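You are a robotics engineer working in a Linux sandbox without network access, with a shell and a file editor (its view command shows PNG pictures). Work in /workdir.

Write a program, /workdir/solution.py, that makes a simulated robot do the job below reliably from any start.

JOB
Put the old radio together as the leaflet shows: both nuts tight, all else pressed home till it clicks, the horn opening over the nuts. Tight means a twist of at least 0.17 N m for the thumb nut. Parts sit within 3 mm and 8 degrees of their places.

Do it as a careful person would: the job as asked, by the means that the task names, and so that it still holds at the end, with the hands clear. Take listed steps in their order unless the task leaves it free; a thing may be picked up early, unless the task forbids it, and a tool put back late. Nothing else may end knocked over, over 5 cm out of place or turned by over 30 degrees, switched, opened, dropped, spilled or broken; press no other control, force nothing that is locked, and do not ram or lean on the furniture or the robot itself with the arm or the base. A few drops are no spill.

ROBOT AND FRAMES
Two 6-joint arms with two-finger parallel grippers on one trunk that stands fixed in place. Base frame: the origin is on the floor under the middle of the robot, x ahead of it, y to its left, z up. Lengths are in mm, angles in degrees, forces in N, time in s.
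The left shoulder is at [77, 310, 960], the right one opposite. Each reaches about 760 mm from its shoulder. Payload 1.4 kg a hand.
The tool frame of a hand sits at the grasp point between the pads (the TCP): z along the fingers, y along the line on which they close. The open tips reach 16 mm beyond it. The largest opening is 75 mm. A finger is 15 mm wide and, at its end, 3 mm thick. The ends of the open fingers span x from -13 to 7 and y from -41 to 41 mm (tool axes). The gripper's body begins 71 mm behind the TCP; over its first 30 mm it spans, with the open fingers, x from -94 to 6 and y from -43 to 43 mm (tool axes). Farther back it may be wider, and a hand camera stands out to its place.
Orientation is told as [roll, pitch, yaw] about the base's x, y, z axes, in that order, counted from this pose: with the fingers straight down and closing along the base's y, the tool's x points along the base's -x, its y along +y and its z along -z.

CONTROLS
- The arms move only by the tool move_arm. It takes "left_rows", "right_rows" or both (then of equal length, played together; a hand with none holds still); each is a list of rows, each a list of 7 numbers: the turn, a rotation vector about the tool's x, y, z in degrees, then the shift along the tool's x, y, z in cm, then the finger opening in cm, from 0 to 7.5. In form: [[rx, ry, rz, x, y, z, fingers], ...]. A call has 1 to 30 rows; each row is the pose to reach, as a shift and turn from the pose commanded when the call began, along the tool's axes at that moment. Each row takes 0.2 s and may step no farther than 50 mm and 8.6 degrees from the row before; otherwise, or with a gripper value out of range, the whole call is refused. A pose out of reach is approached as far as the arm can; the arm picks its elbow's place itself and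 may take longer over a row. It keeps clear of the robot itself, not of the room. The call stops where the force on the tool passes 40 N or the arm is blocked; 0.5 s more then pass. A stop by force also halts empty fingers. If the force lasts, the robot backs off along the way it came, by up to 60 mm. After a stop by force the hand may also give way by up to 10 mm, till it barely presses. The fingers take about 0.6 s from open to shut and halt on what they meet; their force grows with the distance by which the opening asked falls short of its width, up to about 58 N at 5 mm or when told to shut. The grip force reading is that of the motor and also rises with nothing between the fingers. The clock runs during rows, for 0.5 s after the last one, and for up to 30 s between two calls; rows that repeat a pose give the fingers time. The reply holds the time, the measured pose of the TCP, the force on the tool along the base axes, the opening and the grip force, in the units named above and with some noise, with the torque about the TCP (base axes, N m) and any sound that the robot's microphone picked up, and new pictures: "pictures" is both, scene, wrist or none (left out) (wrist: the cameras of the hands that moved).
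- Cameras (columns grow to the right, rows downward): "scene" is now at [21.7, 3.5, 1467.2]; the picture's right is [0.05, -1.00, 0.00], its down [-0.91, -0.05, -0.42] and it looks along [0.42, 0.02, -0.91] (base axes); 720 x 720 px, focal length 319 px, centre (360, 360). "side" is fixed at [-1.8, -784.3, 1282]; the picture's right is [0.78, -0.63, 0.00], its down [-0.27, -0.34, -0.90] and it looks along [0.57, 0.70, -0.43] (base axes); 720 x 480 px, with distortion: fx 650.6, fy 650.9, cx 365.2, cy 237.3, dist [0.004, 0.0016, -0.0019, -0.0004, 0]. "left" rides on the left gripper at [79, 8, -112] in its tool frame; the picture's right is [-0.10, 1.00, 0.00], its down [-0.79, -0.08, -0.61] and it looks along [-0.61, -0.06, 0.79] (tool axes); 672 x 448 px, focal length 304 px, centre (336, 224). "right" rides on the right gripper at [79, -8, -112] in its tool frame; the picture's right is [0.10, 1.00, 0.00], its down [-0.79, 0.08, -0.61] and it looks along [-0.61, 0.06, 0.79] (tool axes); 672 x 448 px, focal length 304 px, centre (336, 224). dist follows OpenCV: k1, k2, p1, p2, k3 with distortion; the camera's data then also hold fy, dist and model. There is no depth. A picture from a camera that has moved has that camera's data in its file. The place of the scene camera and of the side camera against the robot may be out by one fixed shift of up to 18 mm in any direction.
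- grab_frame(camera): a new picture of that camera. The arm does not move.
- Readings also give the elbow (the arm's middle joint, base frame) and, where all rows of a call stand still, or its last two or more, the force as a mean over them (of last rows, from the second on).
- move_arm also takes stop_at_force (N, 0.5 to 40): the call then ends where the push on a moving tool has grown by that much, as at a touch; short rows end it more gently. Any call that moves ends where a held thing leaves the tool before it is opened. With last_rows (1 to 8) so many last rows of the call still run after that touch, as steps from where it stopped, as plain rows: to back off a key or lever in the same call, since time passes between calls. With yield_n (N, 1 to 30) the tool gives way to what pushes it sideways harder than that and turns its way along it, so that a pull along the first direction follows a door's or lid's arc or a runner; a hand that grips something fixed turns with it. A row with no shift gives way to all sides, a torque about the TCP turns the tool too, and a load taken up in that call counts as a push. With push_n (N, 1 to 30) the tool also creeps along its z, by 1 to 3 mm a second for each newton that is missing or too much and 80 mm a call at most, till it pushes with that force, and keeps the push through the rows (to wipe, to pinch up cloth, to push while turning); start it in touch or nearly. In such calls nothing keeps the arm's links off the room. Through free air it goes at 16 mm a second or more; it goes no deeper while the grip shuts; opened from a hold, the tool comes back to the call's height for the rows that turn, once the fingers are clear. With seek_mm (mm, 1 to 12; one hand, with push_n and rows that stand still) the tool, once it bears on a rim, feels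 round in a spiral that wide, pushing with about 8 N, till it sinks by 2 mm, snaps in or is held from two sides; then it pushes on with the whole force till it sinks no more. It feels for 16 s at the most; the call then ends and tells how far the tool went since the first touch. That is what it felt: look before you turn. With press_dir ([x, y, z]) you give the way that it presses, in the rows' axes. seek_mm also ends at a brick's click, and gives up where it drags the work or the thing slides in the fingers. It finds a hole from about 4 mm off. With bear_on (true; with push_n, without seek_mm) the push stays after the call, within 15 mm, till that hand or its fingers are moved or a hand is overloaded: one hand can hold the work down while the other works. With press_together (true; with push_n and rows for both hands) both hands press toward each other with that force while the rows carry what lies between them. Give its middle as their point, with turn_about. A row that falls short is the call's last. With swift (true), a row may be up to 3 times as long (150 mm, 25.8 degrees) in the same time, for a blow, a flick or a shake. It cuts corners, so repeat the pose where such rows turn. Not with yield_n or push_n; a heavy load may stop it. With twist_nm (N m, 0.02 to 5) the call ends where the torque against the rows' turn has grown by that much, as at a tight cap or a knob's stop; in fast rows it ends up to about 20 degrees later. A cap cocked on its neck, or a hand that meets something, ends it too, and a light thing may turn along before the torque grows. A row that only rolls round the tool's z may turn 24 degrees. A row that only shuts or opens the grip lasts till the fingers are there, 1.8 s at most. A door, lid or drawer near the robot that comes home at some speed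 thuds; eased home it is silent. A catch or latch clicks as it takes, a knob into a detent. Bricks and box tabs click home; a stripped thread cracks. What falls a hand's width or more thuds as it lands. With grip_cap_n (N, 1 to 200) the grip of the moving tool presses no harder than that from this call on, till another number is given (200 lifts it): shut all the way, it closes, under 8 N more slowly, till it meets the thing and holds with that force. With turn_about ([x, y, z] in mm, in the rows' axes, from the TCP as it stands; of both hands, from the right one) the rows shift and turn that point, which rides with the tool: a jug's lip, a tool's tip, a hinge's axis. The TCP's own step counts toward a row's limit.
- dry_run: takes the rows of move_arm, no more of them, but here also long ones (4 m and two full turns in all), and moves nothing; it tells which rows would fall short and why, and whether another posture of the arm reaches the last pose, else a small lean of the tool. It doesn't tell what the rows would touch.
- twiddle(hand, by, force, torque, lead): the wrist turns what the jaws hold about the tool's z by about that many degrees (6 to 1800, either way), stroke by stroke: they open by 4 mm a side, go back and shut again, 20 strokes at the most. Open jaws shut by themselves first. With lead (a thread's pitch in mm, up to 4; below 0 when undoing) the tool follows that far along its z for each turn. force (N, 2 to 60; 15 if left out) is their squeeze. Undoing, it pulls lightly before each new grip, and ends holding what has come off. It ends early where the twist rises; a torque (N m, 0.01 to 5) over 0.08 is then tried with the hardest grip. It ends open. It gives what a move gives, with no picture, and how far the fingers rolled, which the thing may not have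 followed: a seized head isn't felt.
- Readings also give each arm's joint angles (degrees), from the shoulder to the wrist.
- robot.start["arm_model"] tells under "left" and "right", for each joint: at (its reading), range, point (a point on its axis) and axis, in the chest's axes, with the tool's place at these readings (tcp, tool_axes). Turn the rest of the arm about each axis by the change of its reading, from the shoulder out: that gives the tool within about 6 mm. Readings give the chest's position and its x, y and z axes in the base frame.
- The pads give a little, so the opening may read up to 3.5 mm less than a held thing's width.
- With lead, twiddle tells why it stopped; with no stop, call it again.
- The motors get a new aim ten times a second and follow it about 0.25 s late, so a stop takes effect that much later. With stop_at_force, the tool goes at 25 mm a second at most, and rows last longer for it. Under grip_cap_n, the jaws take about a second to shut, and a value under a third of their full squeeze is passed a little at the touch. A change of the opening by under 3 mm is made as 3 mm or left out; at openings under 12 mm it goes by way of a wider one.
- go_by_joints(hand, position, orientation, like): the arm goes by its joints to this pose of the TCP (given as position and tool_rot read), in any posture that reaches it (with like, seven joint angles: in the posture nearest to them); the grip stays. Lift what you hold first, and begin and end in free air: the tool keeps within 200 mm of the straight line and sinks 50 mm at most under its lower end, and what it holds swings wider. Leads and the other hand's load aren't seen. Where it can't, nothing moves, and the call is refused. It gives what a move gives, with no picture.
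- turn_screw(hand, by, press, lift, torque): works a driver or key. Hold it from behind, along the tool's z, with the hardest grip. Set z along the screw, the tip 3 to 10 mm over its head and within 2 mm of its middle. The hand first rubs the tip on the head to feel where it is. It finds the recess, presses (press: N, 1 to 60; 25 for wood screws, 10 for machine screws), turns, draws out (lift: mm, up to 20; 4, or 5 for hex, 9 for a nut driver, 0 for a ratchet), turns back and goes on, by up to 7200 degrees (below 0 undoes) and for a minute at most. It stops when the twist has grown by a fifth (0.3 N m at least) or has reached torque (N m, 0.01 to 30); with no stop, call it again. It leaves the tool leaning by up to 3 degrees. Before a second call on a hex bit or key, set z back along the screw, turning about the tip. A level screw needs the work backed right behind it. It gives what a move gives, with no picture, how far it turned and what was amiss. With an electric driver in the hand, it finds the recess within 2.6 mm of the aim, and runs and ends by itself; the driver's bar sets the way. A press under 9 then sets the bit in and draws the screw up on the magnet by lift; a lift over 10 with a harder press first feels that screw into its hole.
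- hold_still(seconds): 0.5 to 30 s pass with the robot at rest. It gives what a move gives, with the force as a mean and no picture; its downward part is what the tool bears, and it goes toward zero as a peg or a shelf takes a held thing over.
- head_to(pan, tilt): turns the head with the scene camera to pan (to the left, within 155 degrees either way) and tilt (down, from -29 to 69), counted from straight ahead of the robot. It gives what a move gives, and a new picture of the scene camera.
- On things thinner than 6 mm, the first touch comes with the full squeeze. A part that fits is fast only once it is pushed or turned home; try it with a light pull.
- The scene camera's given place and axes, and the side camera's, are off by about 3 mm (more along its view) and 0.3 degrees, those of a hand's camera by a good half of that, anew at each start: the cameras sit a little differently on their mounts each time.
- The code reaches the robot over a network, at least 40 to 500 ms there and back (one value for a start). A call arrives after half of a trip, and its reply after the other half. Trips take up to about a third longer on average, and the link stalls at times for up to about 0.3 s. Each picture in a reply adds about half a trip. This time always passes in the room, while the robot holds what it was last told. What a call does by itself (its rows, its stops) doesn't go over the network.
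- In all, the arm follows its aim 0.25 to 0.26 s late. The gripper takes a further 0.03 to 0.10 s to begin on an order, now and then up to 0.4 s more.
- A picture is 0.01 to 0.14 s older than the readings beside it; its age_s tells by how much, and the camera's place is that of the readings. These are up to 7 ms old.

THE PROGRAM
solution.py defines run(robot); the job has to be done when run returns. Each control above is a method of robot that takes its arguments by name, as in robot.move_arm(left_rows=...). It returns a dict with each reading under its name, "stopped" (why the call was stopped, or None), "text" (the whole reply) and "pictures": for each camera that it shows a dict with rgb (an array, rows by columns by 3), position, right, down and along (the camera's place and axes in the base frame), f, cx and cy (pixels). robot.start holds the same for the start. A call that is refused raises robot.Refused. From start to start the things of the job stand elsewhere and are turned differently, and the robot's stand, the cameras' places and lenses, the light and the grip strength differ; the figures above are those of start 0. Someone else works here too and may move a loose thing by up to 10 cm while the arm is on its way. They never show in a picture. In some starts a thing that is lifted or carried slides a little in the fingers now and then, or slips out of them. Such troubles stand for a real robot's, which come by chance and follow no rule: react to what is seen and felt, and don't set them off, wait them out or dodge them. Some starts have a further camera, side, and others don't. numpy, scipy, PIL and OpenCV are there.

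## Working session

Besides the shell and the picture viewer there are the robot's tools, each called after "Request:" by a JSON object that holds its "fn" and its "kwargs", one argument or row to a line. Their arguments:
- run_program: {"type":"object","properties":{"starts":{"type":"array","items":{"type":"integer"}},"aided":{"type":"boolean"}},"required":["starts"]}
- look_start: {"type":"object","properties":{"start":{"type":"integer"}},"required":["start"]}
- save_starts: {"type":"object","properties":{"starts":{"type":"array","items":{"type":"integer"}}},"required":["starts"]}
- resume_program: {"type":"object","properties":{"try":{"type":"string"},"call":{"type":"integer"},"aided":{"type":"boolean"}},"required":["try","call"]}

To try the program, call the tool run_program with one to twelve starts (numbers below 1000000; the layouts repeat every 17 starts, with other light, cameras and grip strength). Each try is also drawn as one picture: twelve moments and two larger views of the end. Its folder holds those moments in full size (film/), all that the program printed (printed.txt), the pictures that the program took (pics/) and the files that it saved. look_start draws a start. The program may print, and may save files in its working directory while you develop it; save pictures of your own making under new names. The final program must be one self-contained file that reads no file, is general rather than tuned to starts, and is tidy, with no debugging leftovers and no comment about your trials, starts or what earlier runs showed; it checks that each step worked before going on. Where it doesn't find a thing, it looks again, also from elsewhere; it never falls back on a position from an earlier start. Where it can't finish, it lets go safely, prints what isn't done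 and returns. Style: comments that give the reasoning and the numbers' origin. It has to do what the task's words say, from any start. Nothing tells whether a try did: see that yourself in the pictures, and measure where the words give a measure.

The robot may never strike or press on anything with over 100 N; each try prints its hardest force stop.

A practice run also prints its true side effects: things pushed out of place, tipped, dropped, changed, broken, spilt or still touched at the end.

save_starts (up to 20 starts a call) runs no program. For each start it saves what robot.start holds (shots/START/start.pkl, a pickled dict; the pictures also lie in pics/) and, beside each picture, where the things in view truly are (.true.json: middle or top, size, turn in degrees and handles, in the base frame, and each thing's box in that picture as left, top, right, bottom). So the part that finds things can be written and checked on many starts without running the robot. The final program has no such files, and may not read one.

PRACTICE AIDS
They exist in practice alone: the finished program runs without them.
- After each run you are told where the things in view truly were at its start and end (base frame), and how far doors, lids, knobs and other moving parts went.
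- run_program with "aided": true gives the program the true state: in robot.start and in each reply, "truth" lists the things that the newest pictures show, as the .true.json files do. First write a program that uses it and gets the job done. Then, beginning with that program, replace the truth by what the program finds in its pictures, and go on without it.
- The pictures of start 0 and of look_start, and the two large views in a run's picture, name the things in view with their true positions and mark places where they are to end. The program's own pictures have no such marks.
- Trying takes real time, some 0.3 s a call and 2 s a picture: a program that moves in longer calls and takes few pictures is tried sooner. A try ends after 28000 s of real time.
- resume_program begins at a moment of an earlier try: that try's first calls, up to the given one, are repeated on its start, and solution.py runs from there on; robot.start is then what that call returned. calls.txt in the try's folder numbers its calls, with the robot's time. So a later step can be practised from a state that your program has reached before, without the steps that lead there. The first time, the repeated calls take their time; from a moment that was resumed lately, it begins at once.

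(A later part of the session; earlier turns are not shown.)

```bash
cd /workdir; for s in 3 5; do echo == $s; awk '/STEP 1 /,/STEP 3 /' runs/015_start$s/log.txt | grep -E "PLAN|lined up|dip|push|nut seen|SETB|STATE|STOP" | sed 's/np.float64//g; s/lag \[[^]]*\]//; s/turn \[[^]]*\]//' | cut -c1-150; done
```

```text
== 3
 205.1 PLAN thumb nut R grip 17 at [ 0.4 -0.  21.2] z [0.17, -0.0, -0.98] cost 4.4 take 1.2 put 3.2 final
 245.4   lined up: tilt 10 eye [ 72.7 -61.6 129.4] gap 23.4
 245.4 STATE lined1 call 76
 250.3     dip [0. 0.] -> [-0.1 -0.  -1.8]  F [5.3, 3.5, 6.0] T [0.0, 0.14, -0.04]  
 255.0     dip [1.7 0. ] -> [-0.1 -0.3 -2.2]  F [-0.7, 0.4, 6.2] T [-0.05, 0.04, -0.01]  
 260.5     dip [-1.7  0. ] -> [-0.4  2.6 -1.3]  F [5.6, 3.6, 8.1] T [-0.01, 0.09, -0.04]  
 264.9     dip [0.9 1.5] -> [ 0.2  0.4 -2.1]  F [4.8, 2.4, 6.8] T [-0.09, 0.22, -0.09]  
 269.8   lined up: tilt 10 eye [ 70.6 -60.2 131. ] gap 23.1
 274.6     dip [-0.9 -1.5] -> [ 0.4  0.2 -2.8]  F [3.5, 1.4, 6.4] T [0.06, 0.01, -0.02]  
 279.7     dip [-0.8  1.5] -> [ 2.4  2.  -1.9]  F [5.1, 2.2, 8.7] T [0.0, 0.13, -0.03]  
 286.1     dip [ 0.9 -1.5] -> [ 0.1 -0.1 -2.9]  F [4.5, 2.4, 8.0] T [-0.03, 0.12, 0.0]  
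 297.1     dip [0. 0.] -> [ 2.7 -0.  -0.5]  F [4.8, 1.8, 5.6] T [0.0, 0.09, -0.01]  
 299.7     push (6,) -> [2.5 0.1 8.3]  F [-4.8, -1.7, 2.2] T [0.0, -0.05, 0.01]  
 301.5      nut seen [ 4.6 -1.3 10. ] truth [([495.0, -108.0, 826.0], 105.0, 2)]
 314.1     push ('turned', (180.0)) -> [-0.3 -0.1  7.1]  F [4.0, 1.9, 3.6] T [0.01, 0.06, 0.04]  
 315.4      nut seen [-1.8  1.8  8.6] truth [([492.0, -108.0, 825.0], -67.0, 0)]
 319.2     push ('pulled', (1.8874059949092725)) -> [-0.8  1.7  9. ]  F [-7.2, -3.3, -12.7] T [0.15, -0.06, -0.02]  
 319.2 STATE bitten1 call 93
 336.3     push ('stroke', 0, 'twist 0.12', 'grip 14', 22.8) -> [-2.6  2.4  7.8]  F [-7.8, -1.3, -5.1] T [0.09, -0.08, 0.03]  
 337.5      nut seen [-3.   2.7  9.5] truth [([492.0, -108.0, 824.0], 113.0, 0)]
 353.5     push ('stroke', 1, 'twist 0.18', 'grip 14', 22.8) -> [-1.2  1.1  9.2]  F [7.5, 4.1, -1.5] T [0.03, 0.0, 0.07]  
 354.6      nut seen [-3.   2.1  8.8] truth [([492.0, -108.0, 824.0], -67.0, 0)]
 370.1     push ('stroke', 2, 'twist 0.19', 'grip 13', 22.8) -> [-1.6  1.4  9.1]  F [5.3, 3.6, 0.0] T [0.06, -0.03, 0.07]  
 371.3      nut seen [-3.2  2.3  8.5] truth [([492.0, -108.0, 823.0], 114.0, 0)]
 388.0     push ('stroke', 3, 'twist 0.13', 'grip 14', 22.8) -> [-1.1  0.8  8.6]  F [7.1, 3.4, -0.1] T [-0.08, 0.17, 0.04]  
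 389.3      nut seen [-2.2  1.9  7. ] truth [([492.0, -108.0, 823.0], -67.0, 0)]
 404.6     push ('stroke', 4, 'twist 0.14', 'grip 13', 22.8) -> [-1.3  1.1  7.4]  F [2.1, 1.9, -3.5] T [0.0, -0.11, 0.05]  
 406.3      nut seen [-2.4  1.9  6.7] truth [([492.0, -108.0, 822.0], 112.0, 0)]
 422.4     push ('stroke', 5, 'twist 0.15', 'grip 14', 22.8) -> [-1.5  1.9  7.8]  F [6.1, 2.9, -1.6] T [0.01, 0.08, 0.08]  
 423.6      nut seen [-2.2  1.6  5.9] truth [([492.0, -108.0, 822.0], -67.0, 0)]
 440.7     push ('stroke', 6, 'twist 0.14', 'grip 13', 22.8) -> [-1.5  0.9  6.6]  F [-8.7, -2.9, -3.5] T [0.08, -0.14, 0.04]  
 442.1      nut seen [-2.2  1.9  5.6] truth [([492.0, -108.0, 821.0], 113.0, 0)]
 462.3     push ('stroke', 7, 'twist 0.11', 'grip 15', 22.8) -> [-1.8  1.7  5.1]  F [6.3, 3.9, 0.5] T [-0.06, 0.19, 0.03]  
 463.9      nut seen [-2.7  2.2  5.6] truth [([492.0, -108.0, 821.0], -68.0, 0)]
 482.3     push ('stroke', 8, 'twist 0.19', 'grip 15', 22.8) -> [-1.   0.8  5.1]  F [4.9, 3.1, -1.8] T [0.11, -0.12, 0.09]  
 483.6      nut seen [-2.   1.6  4.3] truth [([492.0, -108.0, 820.0], 113.0, 0)]
 507.3     push ('stroke', 9, 'twist 0.16', 'grip 15', 22.8) -> [-1.3  1.   4.8]  F [5.8, 3.4, 0.4] T [0.08, 0.02, 0.03]  
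 509.1      nut seen [-2.   1.8  3.9] truth [([492.0, -108.0, 820.0], -67.0, 0)]
 531.7     push ('stroke', 10, 'twist 0.16', 'grip 14', 22.8) -> [-1.9  1.8  3.8]  F [6.2, 4.1, 0.6] T [-0.04, 0.09, 0.05]  
 533.2      nut seen [-2.1  1.9  3.6] truth [([492.0, -108.0, 819.0], 113.0, 0)]
 551.7   call 153 STOPPED stopped in row 14 (right hand): the held thing left the tool; the commanded pose is now the measured one
 551.7     push ('stroke', 11, 'twist -0.00', 'grip 0', 0.0) -> [14.1 -6.6  4.5]  F [1.1, 0.4, 0.1] T [-0.01, -0.08, 0.0]  
 553.3      nut seen [13.7 -8.   0.4] truth [([492.0, -108.0, 819.0], 58.0, 0)]
 570.2   call 158 STOPPED stopped in row 10 (right hand): the held thing left the tool; the commanded pose is now the measured one
 570.2     push ('stroke', 12, 'twist -0.00', 'grip 38', 0.0) -> [15.1  7.3  4. ]  F [4.1, 2.8, 0.2] T [-0.04, -0.04, 0.01]  
 571.7      nut seen [13.1  6.9 -7. ] truth [([492.0, -108.0, 819.0], 60.0, 0)]
== 5
 229.5 PLAN thumb nut R grip 18 at [ 2. -0. 21.] z [0.0, -0.0, -1.0] cost 4.5 take 1.2 put 3.3 final
 255.7   lined up: tilt 0 eye [ 56.3 -47.3 145.9] gap 23.5
 255.7 STATE lined1 call 77
 260.3     dip [0. 0.] -> [-0.3  0.1 -1.2]  F [2.2, 1.4, 6.4] T [0.1, 0.11, -0.06]  
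 265.1     dip [1.7 0. ] -> [ 0.  -0.8 -1.4]  F [-1.3, 0.7, 7.6] T [0.13, 0.08, 0.03]  
 270.8     dip [-1.7  0. ] -> [-0.7 -0.7 -0.2]  F [1.2, 0.3, 7.9] T [0.09, 0.04, -0.04]  
 275.8     dip [0.9 1.5] -> [-0.2  0.8 -1.1]  F [-0.3, 0.7, 6.1] T [0.07, 0.05, -0.01]  
 281.2   lined up: tilt 0 eye [ 57.6 -47.7 144.2] gap 23.4
 286.5     dip [-0.9 -1.5] -> [-1.5 -1.3 -0.3]  F [2.1, 1.3, 8.0] T [0.04, 0.07, 0.0]  
 291.7     dip [-0.8  1.5] -> [ 0.2  0.2 -1.2]  F [1.9, 0.8, 7.2] T [0.13, 0.04, -0.03]  
 296.7     dip [ 0.9 -1.5] -> [-0.2 -1.3 -1.3]  F [3.1, 3.0, 7.6] T [0.0, 0.09, -0.03]  
 307.2     dip [0. 0.] -> [-1.  -0.4  0. ]  F [2.3, 2.5, 7.8] T [0.06, 0.06, 0.01]  
 310.0     push (6,) -> [-1.9  0.4  8.8]  F [-4.2, -1.1, 5.3] T [-0.03, -0.06, -0.03]  
 311.4      nut seen [-1.3  0.2  9.8] truth [([490.0, -177.0, 826.0], 149.0, 0)]
 324.4     push ('turned', (180.0)) -> [-1.4 -0.1  8.1]  F [7.7, 0.7, 4.9] T [0.02, 0.08, 0.04]  
 326.1      nut seen [-1.6  1.2  8.2] truth [([492.0, -177.0, 824.0], -22.0, 0)]
 329.6     push ('pulled', (2.217512028766805)) -> [-2.   0.8 10.3]  F [-8.1, -1.0, -10.3] T [0.22, -0.01, -0.01]  
 329.6 STATE bitten1 call 94
 350.3     push ('stroke', 0, 'twist 0.11', 'grip 14', 22.7) -> [-2.   1.   8.3]  F [5.6, 2.1, -1.0] T [-0.02, 0.03, 0.09]  
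 352.3      nut seen [-1.9  1.3  8.2] truth [([492.0, -177.0, 824.0], 158.0, 0)]
 371.8     push ('stroke', 1, 'twist 0.17', 'grip 14', 22.7) -> [-2.1  1.4  9.3]  F [7.2, 1.5, -1.8] T [0.05, -0.02, 0.06]  
 373.3      nut seen [-1.7  1.3  7.7] truth [([492.0, -177.0, 823.0], -22.0, 0)]
 391.4     push ('stroke', 2, 'twist 0.13', 'grip 13', 22.6) -> [-0.6  0.1  9.4]  F [2.2, 1.6, 0.2] T [0.06, -0.16, 0.03]  
 392.7      nut seen [-1.7  1.2  7. ] truth [([492.0, -177.0, 823.0], 158.0, 0)]
 411.0     push ('stroke', 3, 'twist 0.18', 'grip 15', 22.7) -> [-1.7  1.   7.3]  F [3.0, 0.5, -3.6] T [0.06, -0.03, 0.09]  
 412.4      nut seen [-1.7  1.2  6.7] truth [([492.0, -177.0, 822.0], -22.0, 0)]
 431.2     push ('stroke', 4, 'twist 0.17', 'grip 14', 22.6) -> [-1.2  1.   8.1]  F [7.2, 0.4, 0.8] T [0.02, 0.03, 0.03]  
 432.5      nut seen [-1.7  1.1  6.1] truth [([492.0, -177.0, 822.0], 158.0, 0)]
 452.5     push ('stroke', 5, 'twist 0.18', 'grip 14', 22.6) -> [-1.8  1.1  6.3]  F [-9.6, -1.5, -2.2] T [0.11, -0.1, 0.06]  
 454.5      nut seen [-1.7  1.1  5.5] truth [([492.0, -177.0, 821.0], -22.0, 0)]
 474.2     push ('stroke', 6, 'twist 0.14', 'grip 14', 22.6) -> [-1.2  1.   5.9]  F [9.3, 1.9, -1.9] T [-0.03, 0.13, 0.03]  
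 475.8      nut seen [-1.5  1.1  4.8] truth [([492.0, -177.0, 821.0], 158.0, 0)]
 497.2     push ('stroke', 7, 'twist 0.12', 'grip 13', 22.6) -> [-1.3  0.5  6.4]  F [5.5, 1.7, -0.2] T [0.01, -0.05, 0.08]  
 498.7      nut seen [-1.7  1.   4.4] truth [([492.0, -177.0, 820.0], -22.0, 0)]
 521.3     push ('stroke', 8, 'twist 0.16', 'grip 13', 22.7) -> [-1.8  1.1  5.2]  F [5.0, 1.3, -0.2] T [0.06, -0.07, 0.05]  
 523.4      nut seen [-1.9  1.   4. ] truth [([492.0, -177.0, 820.0], 158.0, 0)]
 545.2     push ('stroke', 9, 'twist 0.10', 'grip 14', 22.7) -> [-2.1  0.6  4.2]  F [-9.6, -1.1, -4.4] T [0.04, -0.12, 0.06]  
 547.1      nut seen [-1.8  1.1  3.6] truth [([492.0, -177.0, 819.0], -22.0, 0)]
 570.9     push ('stroke', 10, 'twist 0.20', 'grip 14', 22.6) -> [-1.2  0.3  3.7]  F [0.8, 0.4, 0.4] T [0.1, -0.02, 0.08]  
 572.4      nut seen [-1.7  1.   3. ] truth [([492.0, -177.0, 819.0], 159.0, 0)]
 594.7   call 154 STOPPED stopped in row 13 (right hand): the held thing left the tool; the commanded pose is now the measured one
 594.7     push ('stroke', 11, 'twist -0.00', 'grip 9', 0.0) -> [16.9  1.4  3.7]  F [1.0, -0.2, 0.2] T [-0.02, -0.04, 0.0]  
 596.3      nut seen [14.  -0.3 -5.3] truth [([492.0, -177.0, 819.0], 135.0, 0)]
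```

```bash
cd /workdir; for s in 0 8; do echo == $s; awk '/STEP 1 /,/STEP 3 /' runs/015_start$s/log.txt | grep -E "PLAN|lined up|dip|push|nut seen|SETB|STATE|STOP" | sed 's/np.float64//g; s/lag \[[^]]*\]//; s/turn \[[^]]*\]//' | cut -c1-150; done
```

```text
== 0
 194.9 PLAN thumb nut R grip 16 at [-1.2  0.  21.1] z [0.34, -0.0, -0.94] cost 4.8 take 1.3 put 3.5 final
 241.4   lined up: tilt 20 eye [ -21.  -113.5  110.8] gap 22.9
 241.4 STATE lined1 call 74
 246.3     dip [0. 0.] -> [ 0.2 -1.8 -3.2]  F [-5.2, -0.9, -0.2] T [-0.06, -0.18, 0.01]  
 252.1     dip [1.7 0. ] -> [ 1.6  0.2 -1.7]  F [-1.7, 0.8, 0.8] T [-0.02, 0.04, -0.03]  
 258.0     dip [-1.7  0. ] -> [ 0.7 -1.4 -3. ]  F [-0.6, -0.1, 0.3] T [-0.04, -0.03, -0.02]  
 263.5     dip [0.9 1.5] -> [-0.4  1.2 -1.6]  F [-0.1, 0.5, 1.4] T [0.01, 0.03, -0.02]  
 281.6   lined up: tilt 19 eye [ -19.6 -111.9  115.7] gap 22.3
 286.5     dip [-0.9 -1.5] -> [ 0.7 -1.1 -3.2]  F [6.4, 1.9, 4.4] T [-0.13, 0.01, 0.0]  
 292.2     dip [-0.8  1.5] -> [-1.8  0.4 -2.4]  F [6.2, 1.9, 4.6] T [-0.1, 0.05, 0.0]  
 297.9     dip [ 0.9 -1.5] -> [ 1.8  0.5 -2.5]  F [7.7, 2.7, 6.0] T [-0.09, 0.05, -0.06]  
 308.4     dip [0. 0.] -> [ 0.  -0.5 -3.3]  F [0.1, 0.5, 0.5] T [0.05, 0.01, 0.0]  
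 311.2     push (6,) -> [-0.4 -1.2  5.4]  F [-0.6, -0.4, 5.0] T [-0.01, -0.07, -0.02]  
 312.6      nut seen [ 0.2 -1.2  6.8] truth [([543.0, -128.0, 825.0], -126.0, 0)]
 322.6     push ('turned', (160.0)) -> [-0.1  3.   5.3]  F [-7.8, -4.9, 3.2] T [0.1, 0.44, 0.08]  
 324.1      nut seen [-0.   2.6  7.1] truth [([543.0, -128.0, 824.0], 74.0, 0)]
 327.5     push ('pulled', (2.243611014969815)) -> [0.8 3.6 7.5]  F [9.1, 2.8, -1.6] T [-0.01, 0.02, 0.04]  
 327.5 STATE bitten1 call 95
 343.4     push ('stroke', 0, 'twist 0.12', 'grip 11', 24.1) -> [1.5 1.7 5.9]  F [8.2, 2.6, 2.4] T [0.07, 0.03, 0.05]  
 344.5      nut seen [-0.1  2.2  6.5] truth [([543.0, -128.0, 824.0], -79.0, 0)]
 360.8     push ('stroke', 1, 'twist 0.20', 'grip 11', 24.1) -> [4.6 0.7 6.5]  F [-18.1, -8.0, -1.0] T [0.4, -1.0, -0.08]  
 362.0      nut seen [0.4 1.1 5. ] truth [([547.0, -129.0, 824.0], 103.0, 0)]
 382.6     push ('stroke', 2, 'twist 0.16', 'grip 14', 22.9) -> [3.9 1.2 4.3]  F [-9.4, -5.3, -0.5] T [0.02, -0.05, 0.04]  
 383.9      nut seen [-0.1  1.7  5.3] truth [([547.0, -129.0, 823.0], -60.0, 0)]
 402.8     push ('stroke', 3, 'twist 0.02', 'grip 12', 24.3) -> [3.7 3.1 4. ]  F [-9.1, -2.9, -0.3] T [-0.01, -0.1, 0.04]  
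 404.6      nut seen [-0.1  2.2  5.4] truth [([547.0, -129.0, 823.0], 143.0, 0)]
 424.2     push ('stroke', 4, 'twist 0.23', 'grip 15', 22.9) -> [4.4 2.3 4.9]  F [5.9, 2.2, 1.4] T [-0.05, 0.1, 0.06]  
 425.6      nut seen [0.  2.8 5.1] truth [([548.0, -129.0, 822.0], -18.0, 0)]
 445.7     push ('stroke', 5, 'twist 0.25', 'grip 13', 24.4) -> [6.5 3.6 5.4]  F [-24.8, -10.9, 0.5] T [0.62, -1.72, -0.09]  
 447.6      nut seen [0.1 2.1 4. ] truth [([548.0, -129.0, 822.0], -175.0, 0)]
 463.9   SETBACK nut gone
== 8
 202.6 PLAN thumb nut R grip 16 at [-1.2  0.  21.1] z [0.34, -0.0, -0.94] cost 4.7 take 1.2 put 3.5 final
 230.0   lined up: tilt 19 eye [ -24.1 -110.5  113.5] gap 23.4
 230.0 STATE lined1 call 69
 234.6     dip [0. 0.] -> [ 0.5 -0.7 -3. ]  F [-0.1, -0.6, 0.9] T [-0.06, 0.03, -0.05]  
 240.6     dip [1.7 0. ] -> [ 0.5 -0.2 -3.8]  F [1.1, 0.4, 2.4] T [0.0, -0.04, 0.02]  
 245.8     dip [-1.7  0. ] -> [ 0.  -0.8 -2.7]  F [0.0, 0.9, 1.6] T [0.02, 0.04, 0.01]  
 250.7     dip [0.9 1.5] -> [ 0.5  0.1 -2.3]  F [-1.1, -0.8, 0.8] T [-0.06, 0.01, 0.0]  
 256.6   lined up: tilt 20 eye [ -22.6 -110.6  115.1] gap 23.1
 262.0     dip [-0.9 -1.5] -> [-1.4 -2.9 -2.9]  F [3.5, 1.1, 5.5] T [0.01, -0.05, -0.04]  
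 266.5     dip [-0.8  1.5] -> [-3.2 -0.2 -3. ]  F [-2.0, -0.3, 3.0] T [-0.03, 0.01, -0.04]  
 271.7     dip [ 0.9 -1.5] -> [ 0.4 -0.6 -4. ]  F [-4.4, -2.0, 2.4] T [-0.04, -0.26, -0.01]  
 282.3     dip [0. 0.] -> [-0.4 -1.1 -1.2]  F [-1.6, -0.8, 1.5] T [-0.02, 0.03, -0.01]  
 284.6     push (6,) -> [ 0.4 -1.8  5.3]  F [3.9, 3.3, 2.3] T [-0.03, -0.17, -0.01]  
 286.2      nut seen [ 0.1 -0.8  6.3] truth [([493.0, -78.0, 825.0], -121.0, 0)]
 297.8     push ('turned', (145.0)) -> [-1.5  1.9  6. ]  F [8.2, 5.3, 6.2] T [0.05, 0.35, 0.05]  
 299.8      nut seen [-1.2  2.7  8.2] truth [([493.0, -78.0, 825.0], 92.0, 0)]
 302.9     push ('pulled', (1.4757110931950592)) -> [-0.   2.7  7.5]  F [11.5, 5.9, -1.0] T [-0.07, 0.18, 0.03]  
 302.9 STATE bitten1 call 86
 318.6     push ('stroke', 0, 'twist 0.17', 'grip 10', 24.1) -> [-5.1  0.3  9.1]  F [7.9, 5.9, 4.0] T [0.08, 0.07, 0.07]  
 320.3      nut seen [-1.2  2.6  8.2] truth [([493.0, -78.0, 824.0], 10.0, 0)]
 334.3     push ('stroke', 1, 'twist 0.05', 'grip 12', 24.4) -> [-3.8  1.2  7.4]  F [7.7, 4.2, 6.0] T [0.06, 0.03, 0.04]  
 335.7      nut seen [-0.8  1.9  7.3] truth [([493.0, -78.0, 824.0], -66.0, 0)]
 351.3     push ('stroke', 2, 'twist 0.03', 'grip 10', 24.1) -> [-4.6  0.2  5.8]  F [7.8, 4.6, 4.3] T [0.05, 0.09, 0.04]  
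 352.7      nut seen [-0.6  2.1  7.1] truth [([493.0, -78.0, 824.0], -152.0, 0)]
 374.5   SETBACK nut gone
```

```bash
cd /workdir; ls; wc -l src/* dev/x5.py; cat dev/build.sh
```

```text
dev
pics
runs
shots
solution.py
src
start0
v
   271 src/a_geometry.py
   191 src/b_models.py
   262 src/c_vision.py
   280 src/d_arm.py
   333 src/e_bench.py
   249 src/f_plan.py
   375 src/g_work.py
   125 src/z_debug.py
    98 dev/x5.py
  2184 total
#!/bin/bash
# build.sh [experiment file]  : debug build;   build.sh final : tidy build
cd /workdir
if [ "$1" = final ]; then cat src/[a-y]_*.py | grep -v '^ *TRACE(' > solution.py
else cat src/[a-y]_*.py src/z_debug.py $1 > solution.py; fi
python -m py_compile solution.py && rm -rf __pycache__ && wc -l solution.py
```

```bash
cd /workdir; cat src/a_geometry.py src/b_models.py
```

```text
import copy
import itertools
from collections import namedtuple

import cv2
import numpy as np
from numpy.lib.stride_tricks import sliding_window_view
from scipy import ndimage
from scipy.optimize import least_squares
from scipy.spatial import ConvexHull
from scipy.spatial.transform import Rotation

# ---------------------------------------------------------------------------------------------
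# Poses. All are 4 x 4 matrices (or stacks of them), in mm and degrees.
# ---------------------------------------------------------------------------------------------

X, Y, Z = np.eye(3)


def unit(v):
    return v / (np.linalg.norm(v, axis=-1, keepdims=True) + 1e-12)


def pose(rot=None, at=(0, 0, 0)):
    rot, at = np.eye(3) if rot is None else np.asarray(rot), np.asarray(at, float)
    T = np.zeros(np.broadcast_shapes(rot.shape[:-2], at.shape[:-1]) + (4, 4))
    T[..., :3, :3], T[..., :3, 3], T[..., 3, 3] = rot, at, 1
    return T


def shift(v):
    return pose(at=v)


def turn(axis, degrees=1.0, about=(0, 0, 0)):
    """A turn by the rotation vector axis * degrees that leaves the point `about` in place."""
    vector = np.radians(np.asarray(degrees, float)[..., None] * axis)
    rot = Rotation.from_rotvec(vector.reshape(-1, 3)).as_matrix().reshape(vector.shape + (3,))
    return pose(rot, about - rot @ np.asarray(about, float))


def turn_of(T):
    rot = T[..., :3, :3]
    vector = Rotation.from_matrix(rot.reshape(-1, 3, 3)).as_rotvec(degrees=True)
    return vector.reshape(rot.shape[:-1])


def inv(T):
    back = np.swapaxes(T[..., :3, :3], -1, -2)
    return pose(back, -(back @ T[..., :3, 3:])[..., 0])


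def carry(T, points):
    """Points (n x 3, or one point) given in the frame T, in T's parent frame."""
    points = np.asarray(points, float)
    if points.ndim == 1:
        return T[..., :3, :3] @ points + T[..., :3, 3]
    return points @ np.swapaxes(T[..., :3, :3], -1, -2) + T[..., None, :3, 3]


def swing(a, b, about=(0, 0, 0)):
    """The shortest turn that takes direction a to direction b."""
    axis = np.cross(a, b)
    return turn(unit(axis), np.degrees(np.arctan2(np.linalg.norm(axis), a @ b)), about)


def angle(a, b):
    return np.degrees(np.arccos(np.clip((unit(a) * unit(b)).sum(-1), -1, 1)))


def line(A, B, step=8.0, turn_step=4.0):
    """Poses on the straight way from A (left out) to B."""
    way, vector = B[:3, 3] - A[:3, 3], turn_of(B @ inv(A))
    n = int(np.ceil(max(np.linalg.norm(way) / step, np.linalg.norm(vector) / turn_step, 1e-6)))
    share = np.arange(1, n + 1) / n
    return pose(turn(vector, share)[:, :3, :3] @ A[:3, :3], A[:3, 3] + share[:, None] * way)


def grid(*axes):
    return np.array(list(itertools.product(*axes)), float)


def spaced(low, high, step):
    return np.linspace(low, high, int(np.ceil((high - low) / step)) + 1)


# ---------------------------------------------------------------------------------------------
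# Shapes. One description of a thing serves to find it in pictures and to keep clear of it.
# ---------------------------------------------------------------------------------------------

WOOD, BRASS, BLACK, CHROME, RED, GREEN, BLUE, BROWN, CREAM, WHITE, PANEL, PINE = range(12)


class Shape:
    """A union of lathed solids, blocks and pipes.

    skin:    surface points with their colours.
    hoops:   circles on curved faces (centre, axis, radius, radial and axial part of the
             normal), from which the outline for any viewpoint follows.
    creases: points on sharp or painted edges (point, tangent, the normals on either side).
    """

    def __init__(self, fine=1.0):
        self.fine = fine
        self.skin, self.hoops, self.creases, self.solids = [], [], [], []

    def _circle(self, T, r, z, step):
        a = np.linspace(0, 2 * np.pi, max(8, int(2 * np.pi * r / step)), endpoint=False)
        out = np.c_[np.cos(a), np.sin(a), 0 * a] @ T[:3, :3].T
        return T[:3, 3] + z * T[:3, 2] + r * out, out

    def _paint(self, points, colour):
        self.skin.append(np.c_[points, np.full(len(points), colour)])

    def circle(self, T, r, z, one=(0, 1), other=(0, 1)):
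        points, out = self._circle(T, r, z, 2 * self.fine)
        normals = [n[0] * out + n[1] * T[:3, 2] for n in (one, other)]
        self.creases.append(np.hstack([points, np.cross(T[:3, 2], out), *normals]))
        return self

    def ring(self, centre, inner, outer, colour):
        """A ring painted on a level face."""
        for skin in self.skin:
            r = np.linalg.norm(skin[:, :3] - centre, axis=1)
            skin[(inner <= r) & (r <= outer), 3] = colour
        for r in (inner, outer):
            if r:
                self.circle(shift(centre), r, 0)
        return self

    def lathe(self, profile, T=pose()):
        """profile: (radius, height, colour of the face that begins there), anticlockwise."""
        corners = np.array([p[:2] for p in profile], float)
        sides = np.roll(corners, -1, 0) - corners
        normals = unit(np.c_[sides[:, 1], -sides[:, 0]])
        for i, (corner, side, normal) in enumerate(zip(corners, sides, normals)):
            if corner[0] == 0 and side[0] == 0:
                continue
            n = int(np.ceil(np.linalg.norm(side) / self.fine))
            for k, (r, z) in enumerate(corner + (np.arange(n)[:, None] + 0.5) / n * side):
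                self._paint(self._circle(T, r, z, self.fine)[0], profile[i][2])
                if normal[0] > 0.05 and k % 2 == 0:
                    self.hoops.append([np.r_[T[:3, 3] + z * T[:3, 2], T[:3, 2], r, normal]])
            before = normals[i - 1]
            sharp = before[0] * normal[1] - before[1] * normal[0] > 0.8
            if corner[0] > 0 and (sharp or profile[i][2] != profile[i - 1][2]):
                self.circle(T, *corner, before, normal)
            elif corner[0] > 0 and before[0] * normal[1] - before[1] * normal[0] > 0:
                # A gentle bend is an outline only where the view grazes it.
                for share in np.arange(0.1, 1, 0.1):
                    self.hoops.append([np.r_[T[:3, 3] + corner[1] * T[:3, 2], T[:3, 2], corner[0],
                                             unit(before + share * (normal - before))]])

        def distance(points):
            p = carry(inv(T), points)
            p = np.c_[np.hypot(p[:, 0], p[:, 1]), p[:, 2]]
            near, inside = np.full(len(p), np.inf), np.zeros(len(p), bool)
            for corner, side in zip(corners, sides):
                if corner[0] == 0 and side[0] == 0:
                    continue
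                d = p - corner
                along = np.clip(d @ side / (side @ side), 0, 1)
                near = np.minimum(near, np.hypot(*(d - along[:, None] * side).T))
                if side[1]:
                    share = d[:, 1] / side[1]
                    level = (d[:, 1] >= 0) != (d[:, 1] >= side[1])
                    inside ^= level & (d[:, 0] < share * side[0])
            return np.where(inside, -near, near)

        self.solids.append(distance)
        return self

    def block(self, low, high, colour, rounded=0.0, edged=True):
        low, high = np.array(low, float), np.array(high, float)
        for k, side in itertools.product(range(3), (low, high)):
            self._paint(grid(*[[side[i]] if i == k else spaced(low[i], high[i], self.fine)
                               for i in range(3)]), colour)
        low, high = low + rounded, high - rounded
        for k, a, b in itertools.product(range(3), (-1, 1), (-1, 1)):
            tangent, one, other = np.roll(np.eye(3), -k, 0) * [[1], [a], [b]]
            half = (high - low) / 2
            points = (low + high) / 2 + (one + other) * half
            points = points + spaced(-half[k], half[k], 2 * self.fine)[:, None] * tangent
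            store, rest = ((self.hoops, [tangent, (rounded, 1, 0)]) if rounded
                           else (self.creases, [tangent, one, other]))
            if edged:
                store.append(np.c_[points, np.tile(np.ravel(rest), (len(points), 1))])

        def distance(points):
            d = np.maximum(low - points, points - high)
            return np.linalg.norm(np.maximum(d, 0), axis=1) + np.minimum(d.max(1), 0) - rounded

        self.solids.append(distance)
        return self

    def pipe(self, knots, colour):
        """knots: (x, y, z, radius) along its middle line."""
        knots, balls = np.array(knots, float), []
        for a, b in zip(knots, knots[1:]):
            length, axis = np.linalg.norm(b[:3] - a[:3]), unit(b[:3] - a[:3])
            for k, along in enumerate(spaced(0, length, self.fine)):
                ball = a + (b - a) * along / length
                self._paint(self._circle(shift(ball[:3]) @ swing(Z, axis), ball[3], 0,
                                         self.fine)[0], colour)
                if k % 2 == 0:
                    balls.append(ball)
                    self.hoops.append([np.r_[ball[:3], axis, ball[3], 1, (a[3] - b[3]) / length]])

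        def distance(points):
            near = np.full(len(points), np.inf)
            for ball in balls:
                near = np.minimum(near, np.linalg.norm(points - ball[:3], axis=1) - ball[3])
            return near

        self.solids.append(distance)
        return self

    def done(self):
        skin = np.vstack(self.skin)
        skin = skin[self.distance(skin[:, :3]) > -0.3]
        self.points, self.colours = skin[:, :3], skin[:, 3].astype(int)
        self.normals = unit(np.stack([self.distance(self.points + d) - self.distance(self.points - d)
                                      for d in 0.2 * np.eye(3)], 1))
        self.hoops = np.vstack(self.hoops or [np.zeros((0, 9))])
        self.creases = np.vstack(self.creases or [np.zeros((0, 12))])
        self.low, self.high = self.points.min(0), self.points.max(0)
        self.middle = (self.low + self.high) / 2
        self.radius = np.linalg.norm(self.points - self.middle, axis=1).max()
        cells = np.floor(self.points / (6 * self.fine))
        self.sparse = self.points[np.unique(cells, axis=0, return_index=True)[1]]
        self.table = None
        return self

    def distance(self, points):
        return np.min([solid(points) for solid in self.solids], 0)

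    def quick_distance(self, points):
        """The same from a table that reaches 24 mm round the shape; farther out a lower bound."""
        step, origin = 1.5 * self.fine, self.low - 24
        if self.table is None:
            axes = [np.arange(a, b + 24 + step, step) for a, b in zip(origin, self.high)]
            cells = np.stack(np.meshgrid(*axes, indexing="ij"), -1)
            self.table = self.distance(cells.reshape(-1, 3)).reshape(cells.shape[:3])
        index = (points - origin) / step
        inside = np.clip(index, 0, np.array(self.table.shape) - 1)
        near = ndimage.map_coordinates(self.table, inside.T, order=1)
        beyond = np.linalg.norm(index - inside, axis=1) * step
        return np.where(beyond > 0, np.hypot(near, beyond), near)

    def edges(self, eye):
        """The edge points seen from `eye`, each with the normal of its plane through the eye."""
        centre, axis, (r, radial, axial) = self.hoops[:, :3], self.hoops[:, 3:6], self.hoops[:, 6:].T
        up = ((eye - centre) * axis).sum(1)
        level = eye - centre - up[:, None] * axis
        cos = (r - axial * up / radial) / (np.linalg.norm(level, axis=1) + 1e-9)
        some, sin = np.abs(cos) < 1, np.sqrt(np.clip(1 - cos ** 2, 0, 1))
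        points, normals = [], []
        for side in (-1, 1):
            out = cos[:, None] * unit(level) + side * sin[:, None] * np.cross(axis, unit(level))
            points.append((centre + r[:, None] * out)[some])
            normals.append((radial[:, None] * out + axial[:, None] * axis)[some])
        point, tangent, one, other = np.split(self.creases, 4, 1)
        ray = unit(eye - point)
        facing = np.maximum((ray * one).sum(1), (ray * other).sum(1)) > 0.03
        points.append(point[facing])
        normals.append(np.cross(tangent, ray)[facing])
        points, normals = np.vstack(points), np.vstack(normals)
        depths = np.r_[0, np.geomspace(1.5, 2 * self.radius, 12 * round(self.fine))]
        rays = points[:, None] + depths[:, None] * unit(eye - points)[:, None]
        seen = self.quick_distance(rays.reshape(-1, 3)).reshape(len(points), -1).min(1) > -0.45
        return points[seen], normals[seen]


# ---------------------------------------------------------------------------------------------
# The radio. Its sizes were measured in hand-camera pictures.
# The cabinet's frame lies in the middle of its panel: x toward the valves, y toward the coils.
# A part's frame lies at the end that goes in first, with z along the way that it comes out.
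# ---------------------------------------------------------------------------------------------

PANEL_HEIGHT = 64
VALVE_SOCKETS = [(42, 135), (42, 75), (42, 15), (42, -45)]
HORN_SOCKET = (40, -122)
COIL_SOCKETS = [(-42, 140), (-42, 92)]
DIALS = [(-42, 35), (-42, -30)]
STUDS = [(-42, -88.4), (-42, -146.4)]


def cabinet_shape():
    shape = Shape(2).block((-80, -170, -12), (80, 170, 0), PANEL)
    shape.block((-89, -179, -PANEL_HEIGHT), (89, 179, -12), BROWN, edged=False)
    for at, colour in zip(VALVE_SOCKETS, (RED, WHITE, BRASS, WHITE)):
        shape.ring((*at, 0), 13.6, 21.2, colour)
    shape.ring((*HORN_SOCKET, 0), 21, 26.2, BRASS)
    for ((x, y), colour), pin in itertools.product(zip(COIL_SOCKETS, (GREEN, BLUE)), (-9, 9)):
        shape.ring((x + pin, y, 0), 2.7, 7.6, colour)
    for at, radius, colour in zip(DIALS, (22.1, 14.2), (BROWN, CREAM)):
        shape.ring((*at, 0), 0, radius, colour)
    for at in DIALS:
        shape.lathe([(0, 0, BRASS), (3, 0, BRASS), (3, 12, BRASS), (0, 13, BRASS)], shift((*at, 0)))
    for at in STUDS:
        shape.lathe([(r, z, BRASS) for r, z in [(0, 0), (7, 0), (7, 2.8), (5.8, 4), (3, 4), (3, 14.3),
                                                (0, 15)]], shift((*at, 0)))
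    return shape.done()


def holder_shape():
    """Its top is hardly lighter than the table, so its shaded sides and its holes must tell."""
    shape = Shape(2).block((-35, -60, 0), (35, 60, 20), PINE)
    for skin in shape.skin:
        skin[skin[:, 2] < 19, 3] = BROWN
    for x, y in grid((-12, 12), (-24, 24)):
        shape.ring((x, y, 20), 0, 3, BROWN)
    return shape.done()


def link_shape():
    shape = Shape().block((-38, -8.9, 0), (38, 8.9, 2), BRASS)
    shape.block((-7.9, -6.9, 2), (7.9, 6.9, 17.6), BLACK, rounded=1.5)
    return shape.ring((-29, 0, 2), 0, 4, BLACK).ring((29, 0, 2), 0, 4, BLACK).done()


def nut_shape():
    return Shape().lathe([(0, 0, BRASS), (6, 0, BRASS), (6, 5, BRASS), (12.3, 5, BRASS),
                          (12.3, 17, BRASS), (3, 17, BLACK), (0, 17, BLACK)]).done()


def knob_shape(skirt, colour):
    return Shape().lathe([(0, 0, colour), (skirt, 0, colour), (skirt, 2.7, colour),
                          (12.4, 3.5, colour), (12.4, 20.3, colour), (11, 23, colour),
                          (7, 23, BRASS), (0, 23, BRASS)]).done()


def valve_shape(colour):
    bulb = [(12.3, 22.4), (16.5, 40), (16.5, 57.6), (10.8, 69.3), (10.8, 81.5), (7, 86.2), (0, 87)]
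    return Shape().lathe([(0, 0, BLACK), (12.8, 0, BLACK), (12.8, 22.3, colour)]
                         + [(r, z, colour) for r, z in bulb]).done()


def coil_shape(colour):
    shape = Shape().block((-8, -16, 11.5), (8, 16, 27.4), BLACK, rounded=1.5)
    shape.lathe([(14, -7, colour), (25.5, -7, colour), (25.5, 7, colour), (14, 7, colour)],
                shift((0, 0, 51)) @ turn(Y, 90))
    for y in (-9, 9):
        shape.lathe([(0, 0, BRASS), (1.4, 0.6, BRASS), (2, 2, BRASS), (2, 12.5, BRASS),
                     (0, 12.5, BRASS)], shift((0, y, 0)))
    return shape.done()


def horn_shape():
    """The bell opens along x."""
    shape = Shape(2).lathe([(0, 0, BRASS), (19.8, 0, BRASS), (19.8, 27.5, BRASS), (0, 27.5, BRASS)])
    shape.pipe([(x, 0, z, r) for x, z, r in [
        (0, 27, 6.6), (0, 52, 7.1), (-1.4, 59, 7.3), (-5.4, 65, 7.4), (-34.3, 94.2, 8.4),
        (-38.6, 100.6, 8.7), (-40, 108, 9), (-40, 138.5, 10.3), (-37.7, 145.6, 10.6),
        (-31.4, 149.5, 10.9), (-27, 150, 11.2)]], BLACK)
    flare = [(0, -30), (9, -30), (11.2, -27), (13.4, -6), (19.3, 9), (26.8, 22), (38.6, 32.6)]
    rim = [(53, 42), (56, 42), (56, 45.3)]
    return shape.lathe([(r, z, BLACK) for r, z in flare] + [(r, z, BRASS) for r, z in rim]
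                       + [(53, 45.3, BLACK), (0, 45.3, BLACK)], shift((0, 0, 150)) @ turn(Y, 90)).done()


def pinches(width, middle, closing, in_tool=(0, 0, 4), cost=0.0):
    """The grips that close along `closing` on the part's point `middle`, from every side.

    That point comes to lie at `in_tool`. Each row: the tool's pose in the part, width, cost.
    """
    frame = shift(middle) @ swing(Y, unit(np.array(closing) + [1e-6, 0, 0]))
    tools = frame @ turn(Y, np.arange(0, 360, 10)) @ shift(-np.array(in_tool))
    return [(T, width, cost) for T in tools]


def around(axis, start, degrees):
    return [carry(turn(axis, d), start) for d in degrees]


class Kind:
    """A sort of part: its shape, how it may lie on the table and how it may be gripped.

    fold:  how many turns about its z leave it looking the same (24 stands for round).
    downs: for each way that it may lie, roughly which of its directions points down. The first
           so many are `usual`; the others come only from a fall.
    """

    def __init__(self, name, shape, colour, fold, downs, grips=(), usual=1):
        self.name, self.shape, self.colour, self.round = name, shape, colour, fold == 24
        self.spins, self.usual = turn(Z, np.arange(fold) * 360 / fold), usual
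        faces = ConvexHull(shape.points).equations
        self.rests = []
        for down in downs:
            # It settles on the face of its hull that lies that way from its middle.
            depth = -(faces[:, :3] @ shape.middle + faces[:, 3])
            face = np.argmax(faces[:, :3] @ np.array(down, float) / depth)
            tilt = swing(unit(faces[face, :3] + [1e-6, 0, 0]), -Z)
            self.rests.append(shift(depth[face] * Z) @ tilt @ shift(-shape.middle))
        if grips:
            self.grips, self.widths, self.costs = map(np.array, zip(*grips))

    def lying(self, at, step, rests=None):
        """Its poses on the table at `at`, turned in steps of so many degrees."""
        poses = []
        for rest in self.rests if rests is None else rests:
            span = 360 / len(self.spins) if abs(rest[2, 2]) > 0.99 else 360
            poses += list(shift(at) @ turn(Z, np.arange(0, span, step)) @ rest)
        return np.array(poses)


# Low parts are taken with the very tips, so that these stay 3 mm clear of what lies below.
TIPS = (2, 0, 9)


def valve_kind(name, colour):
    grips = (pinches(33, (0, 0, 49), Y) + pinches(21.6, (0, 0, 77), Y, TIPS, 1.5)
             + pinches(25.6, (0, 0, 11), Y, TIPS, 1.0))
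    return Kind(name, valve_shape(colour), colour, 24, [(1, 0, -0.5), -Z], grips, 2)


def knob_kind(name, skirt, colour):
    return Kind(name, knob_shape(skirt, colour), colour, 24, [-Z, Z, X],
                pinches(24.8, (0, 0, 14), Y, TIPS))


def coil_kind(name, colour):
    grips = pinches(16, (0, 0, 21), X, TIPS, 0.5) + pinches(14, (0, 0, 70), X, cost=0.5)
    grips += pinches(32, (0, 0, 18), Y, (2, 0, 12), 0.5)
    for slant in (-40, -20, 0, 20, 40):
        grips += pinches(51, (0, 0, 51), carry(turn(X, slant), Y), (2, 0, 12), abs(slant) / 60)
    return Kind(name, coil_shape(colour), colour, 2, [X, Y], grips)


def horn_kind():
    grips = []
    for closing in around(Z, Y, range(0, 360, 15)):
        grips += pinches(14, (0, 0, 44), closing, (-2, 0, 2))
        grips += pinches(19.3, (-40, 0, 122), closing, (-4, 0, -2), 3.0)
        grips += pinches(15.8, (-17, 0, 77), carry(turn(Y, -45), closing), (-2, 0, 2), 1.5)
    for closing in around(X, Y, range(0, 360, 15)):
        grips += pinches(24.5, (-19, 0, 150), closing, (-2, 0, 2), 2.0)
    return Kind("horn", horn_shape(), BLACK, 1, [(1, 0, 0.4), (-0.03, 0, -1), Y, -Y], grips, 2)


CABINET = cabinet_shape()
HOLDER = Kind("coil holder", holder_shape(), BROWN, 2, [-Z])
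LINK = Kind("link", link_shape(), BRASS, 2, [-Z, Y, (0.3, 0, 1)],
            pinches(13.8, (0, 0, 12.5), Y, TIPS) + pinches(15.8, (0, 0, 12.5), X, TIPS))
NUT = Kind("thumb nut", nut_shape(), BRASS, 24, [-Z, Z, (1, 0, 0.1)],
           pinches(24.6, (0, 0, 12), Y, TIPS))
BROWN_KNOB, CREAM_KNOB = knob_kind("brown knob", 24, BROWN), knob_kind("cream knob", 16, CREAM)
RED_VALVE, GOLD_VALVE = valve_kind("red valve", RED), valve_kind("gold valve", BRASS)
SILVER_VALVE = valve_kind("silver valve", CHROME)
GREEN_COIL, BLUE_COIL = coil_kind("green coil", GREEN), coil_kind("blue coil", BLUE)
HORN = horn_kind()
PARTS = [LINK, NUT, NUT, BROWN_KNOB, CREAM_KNOB, RED_VALVE, SILVER_VALVE, GOLD_VALVE, SILVER_VALVE,
         GREEN_COIL, BLUE_COIL, HORN]


# Where each of these goes, in the leaflet's order: its socket, how far above the panel its lower
# end sits when home and when it first meets rim or pin, and its turn about the upright.
SEATS = ([(np.mean(STUDS, 0), 4, 15, 90)] + [(at, 6, 15, 0) for at in STUDS]
         + [(at, 0, 13, 0) for at in DIALS] + [(at, -15, 0, 0) for at in VALVE_SOCKETS]
         + [(at, -11.5, 0, 90) for at in COIL_SOCKETS] + [(HORN_SOCKET, -20, 0, 180)])
DEPTHS = [meets - home for _, home, meets, _ in SEATS]
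SEATS = [shift((*at, home)) @ turn(Z, degrees) for at, home, _, degrees in SEATS]
```

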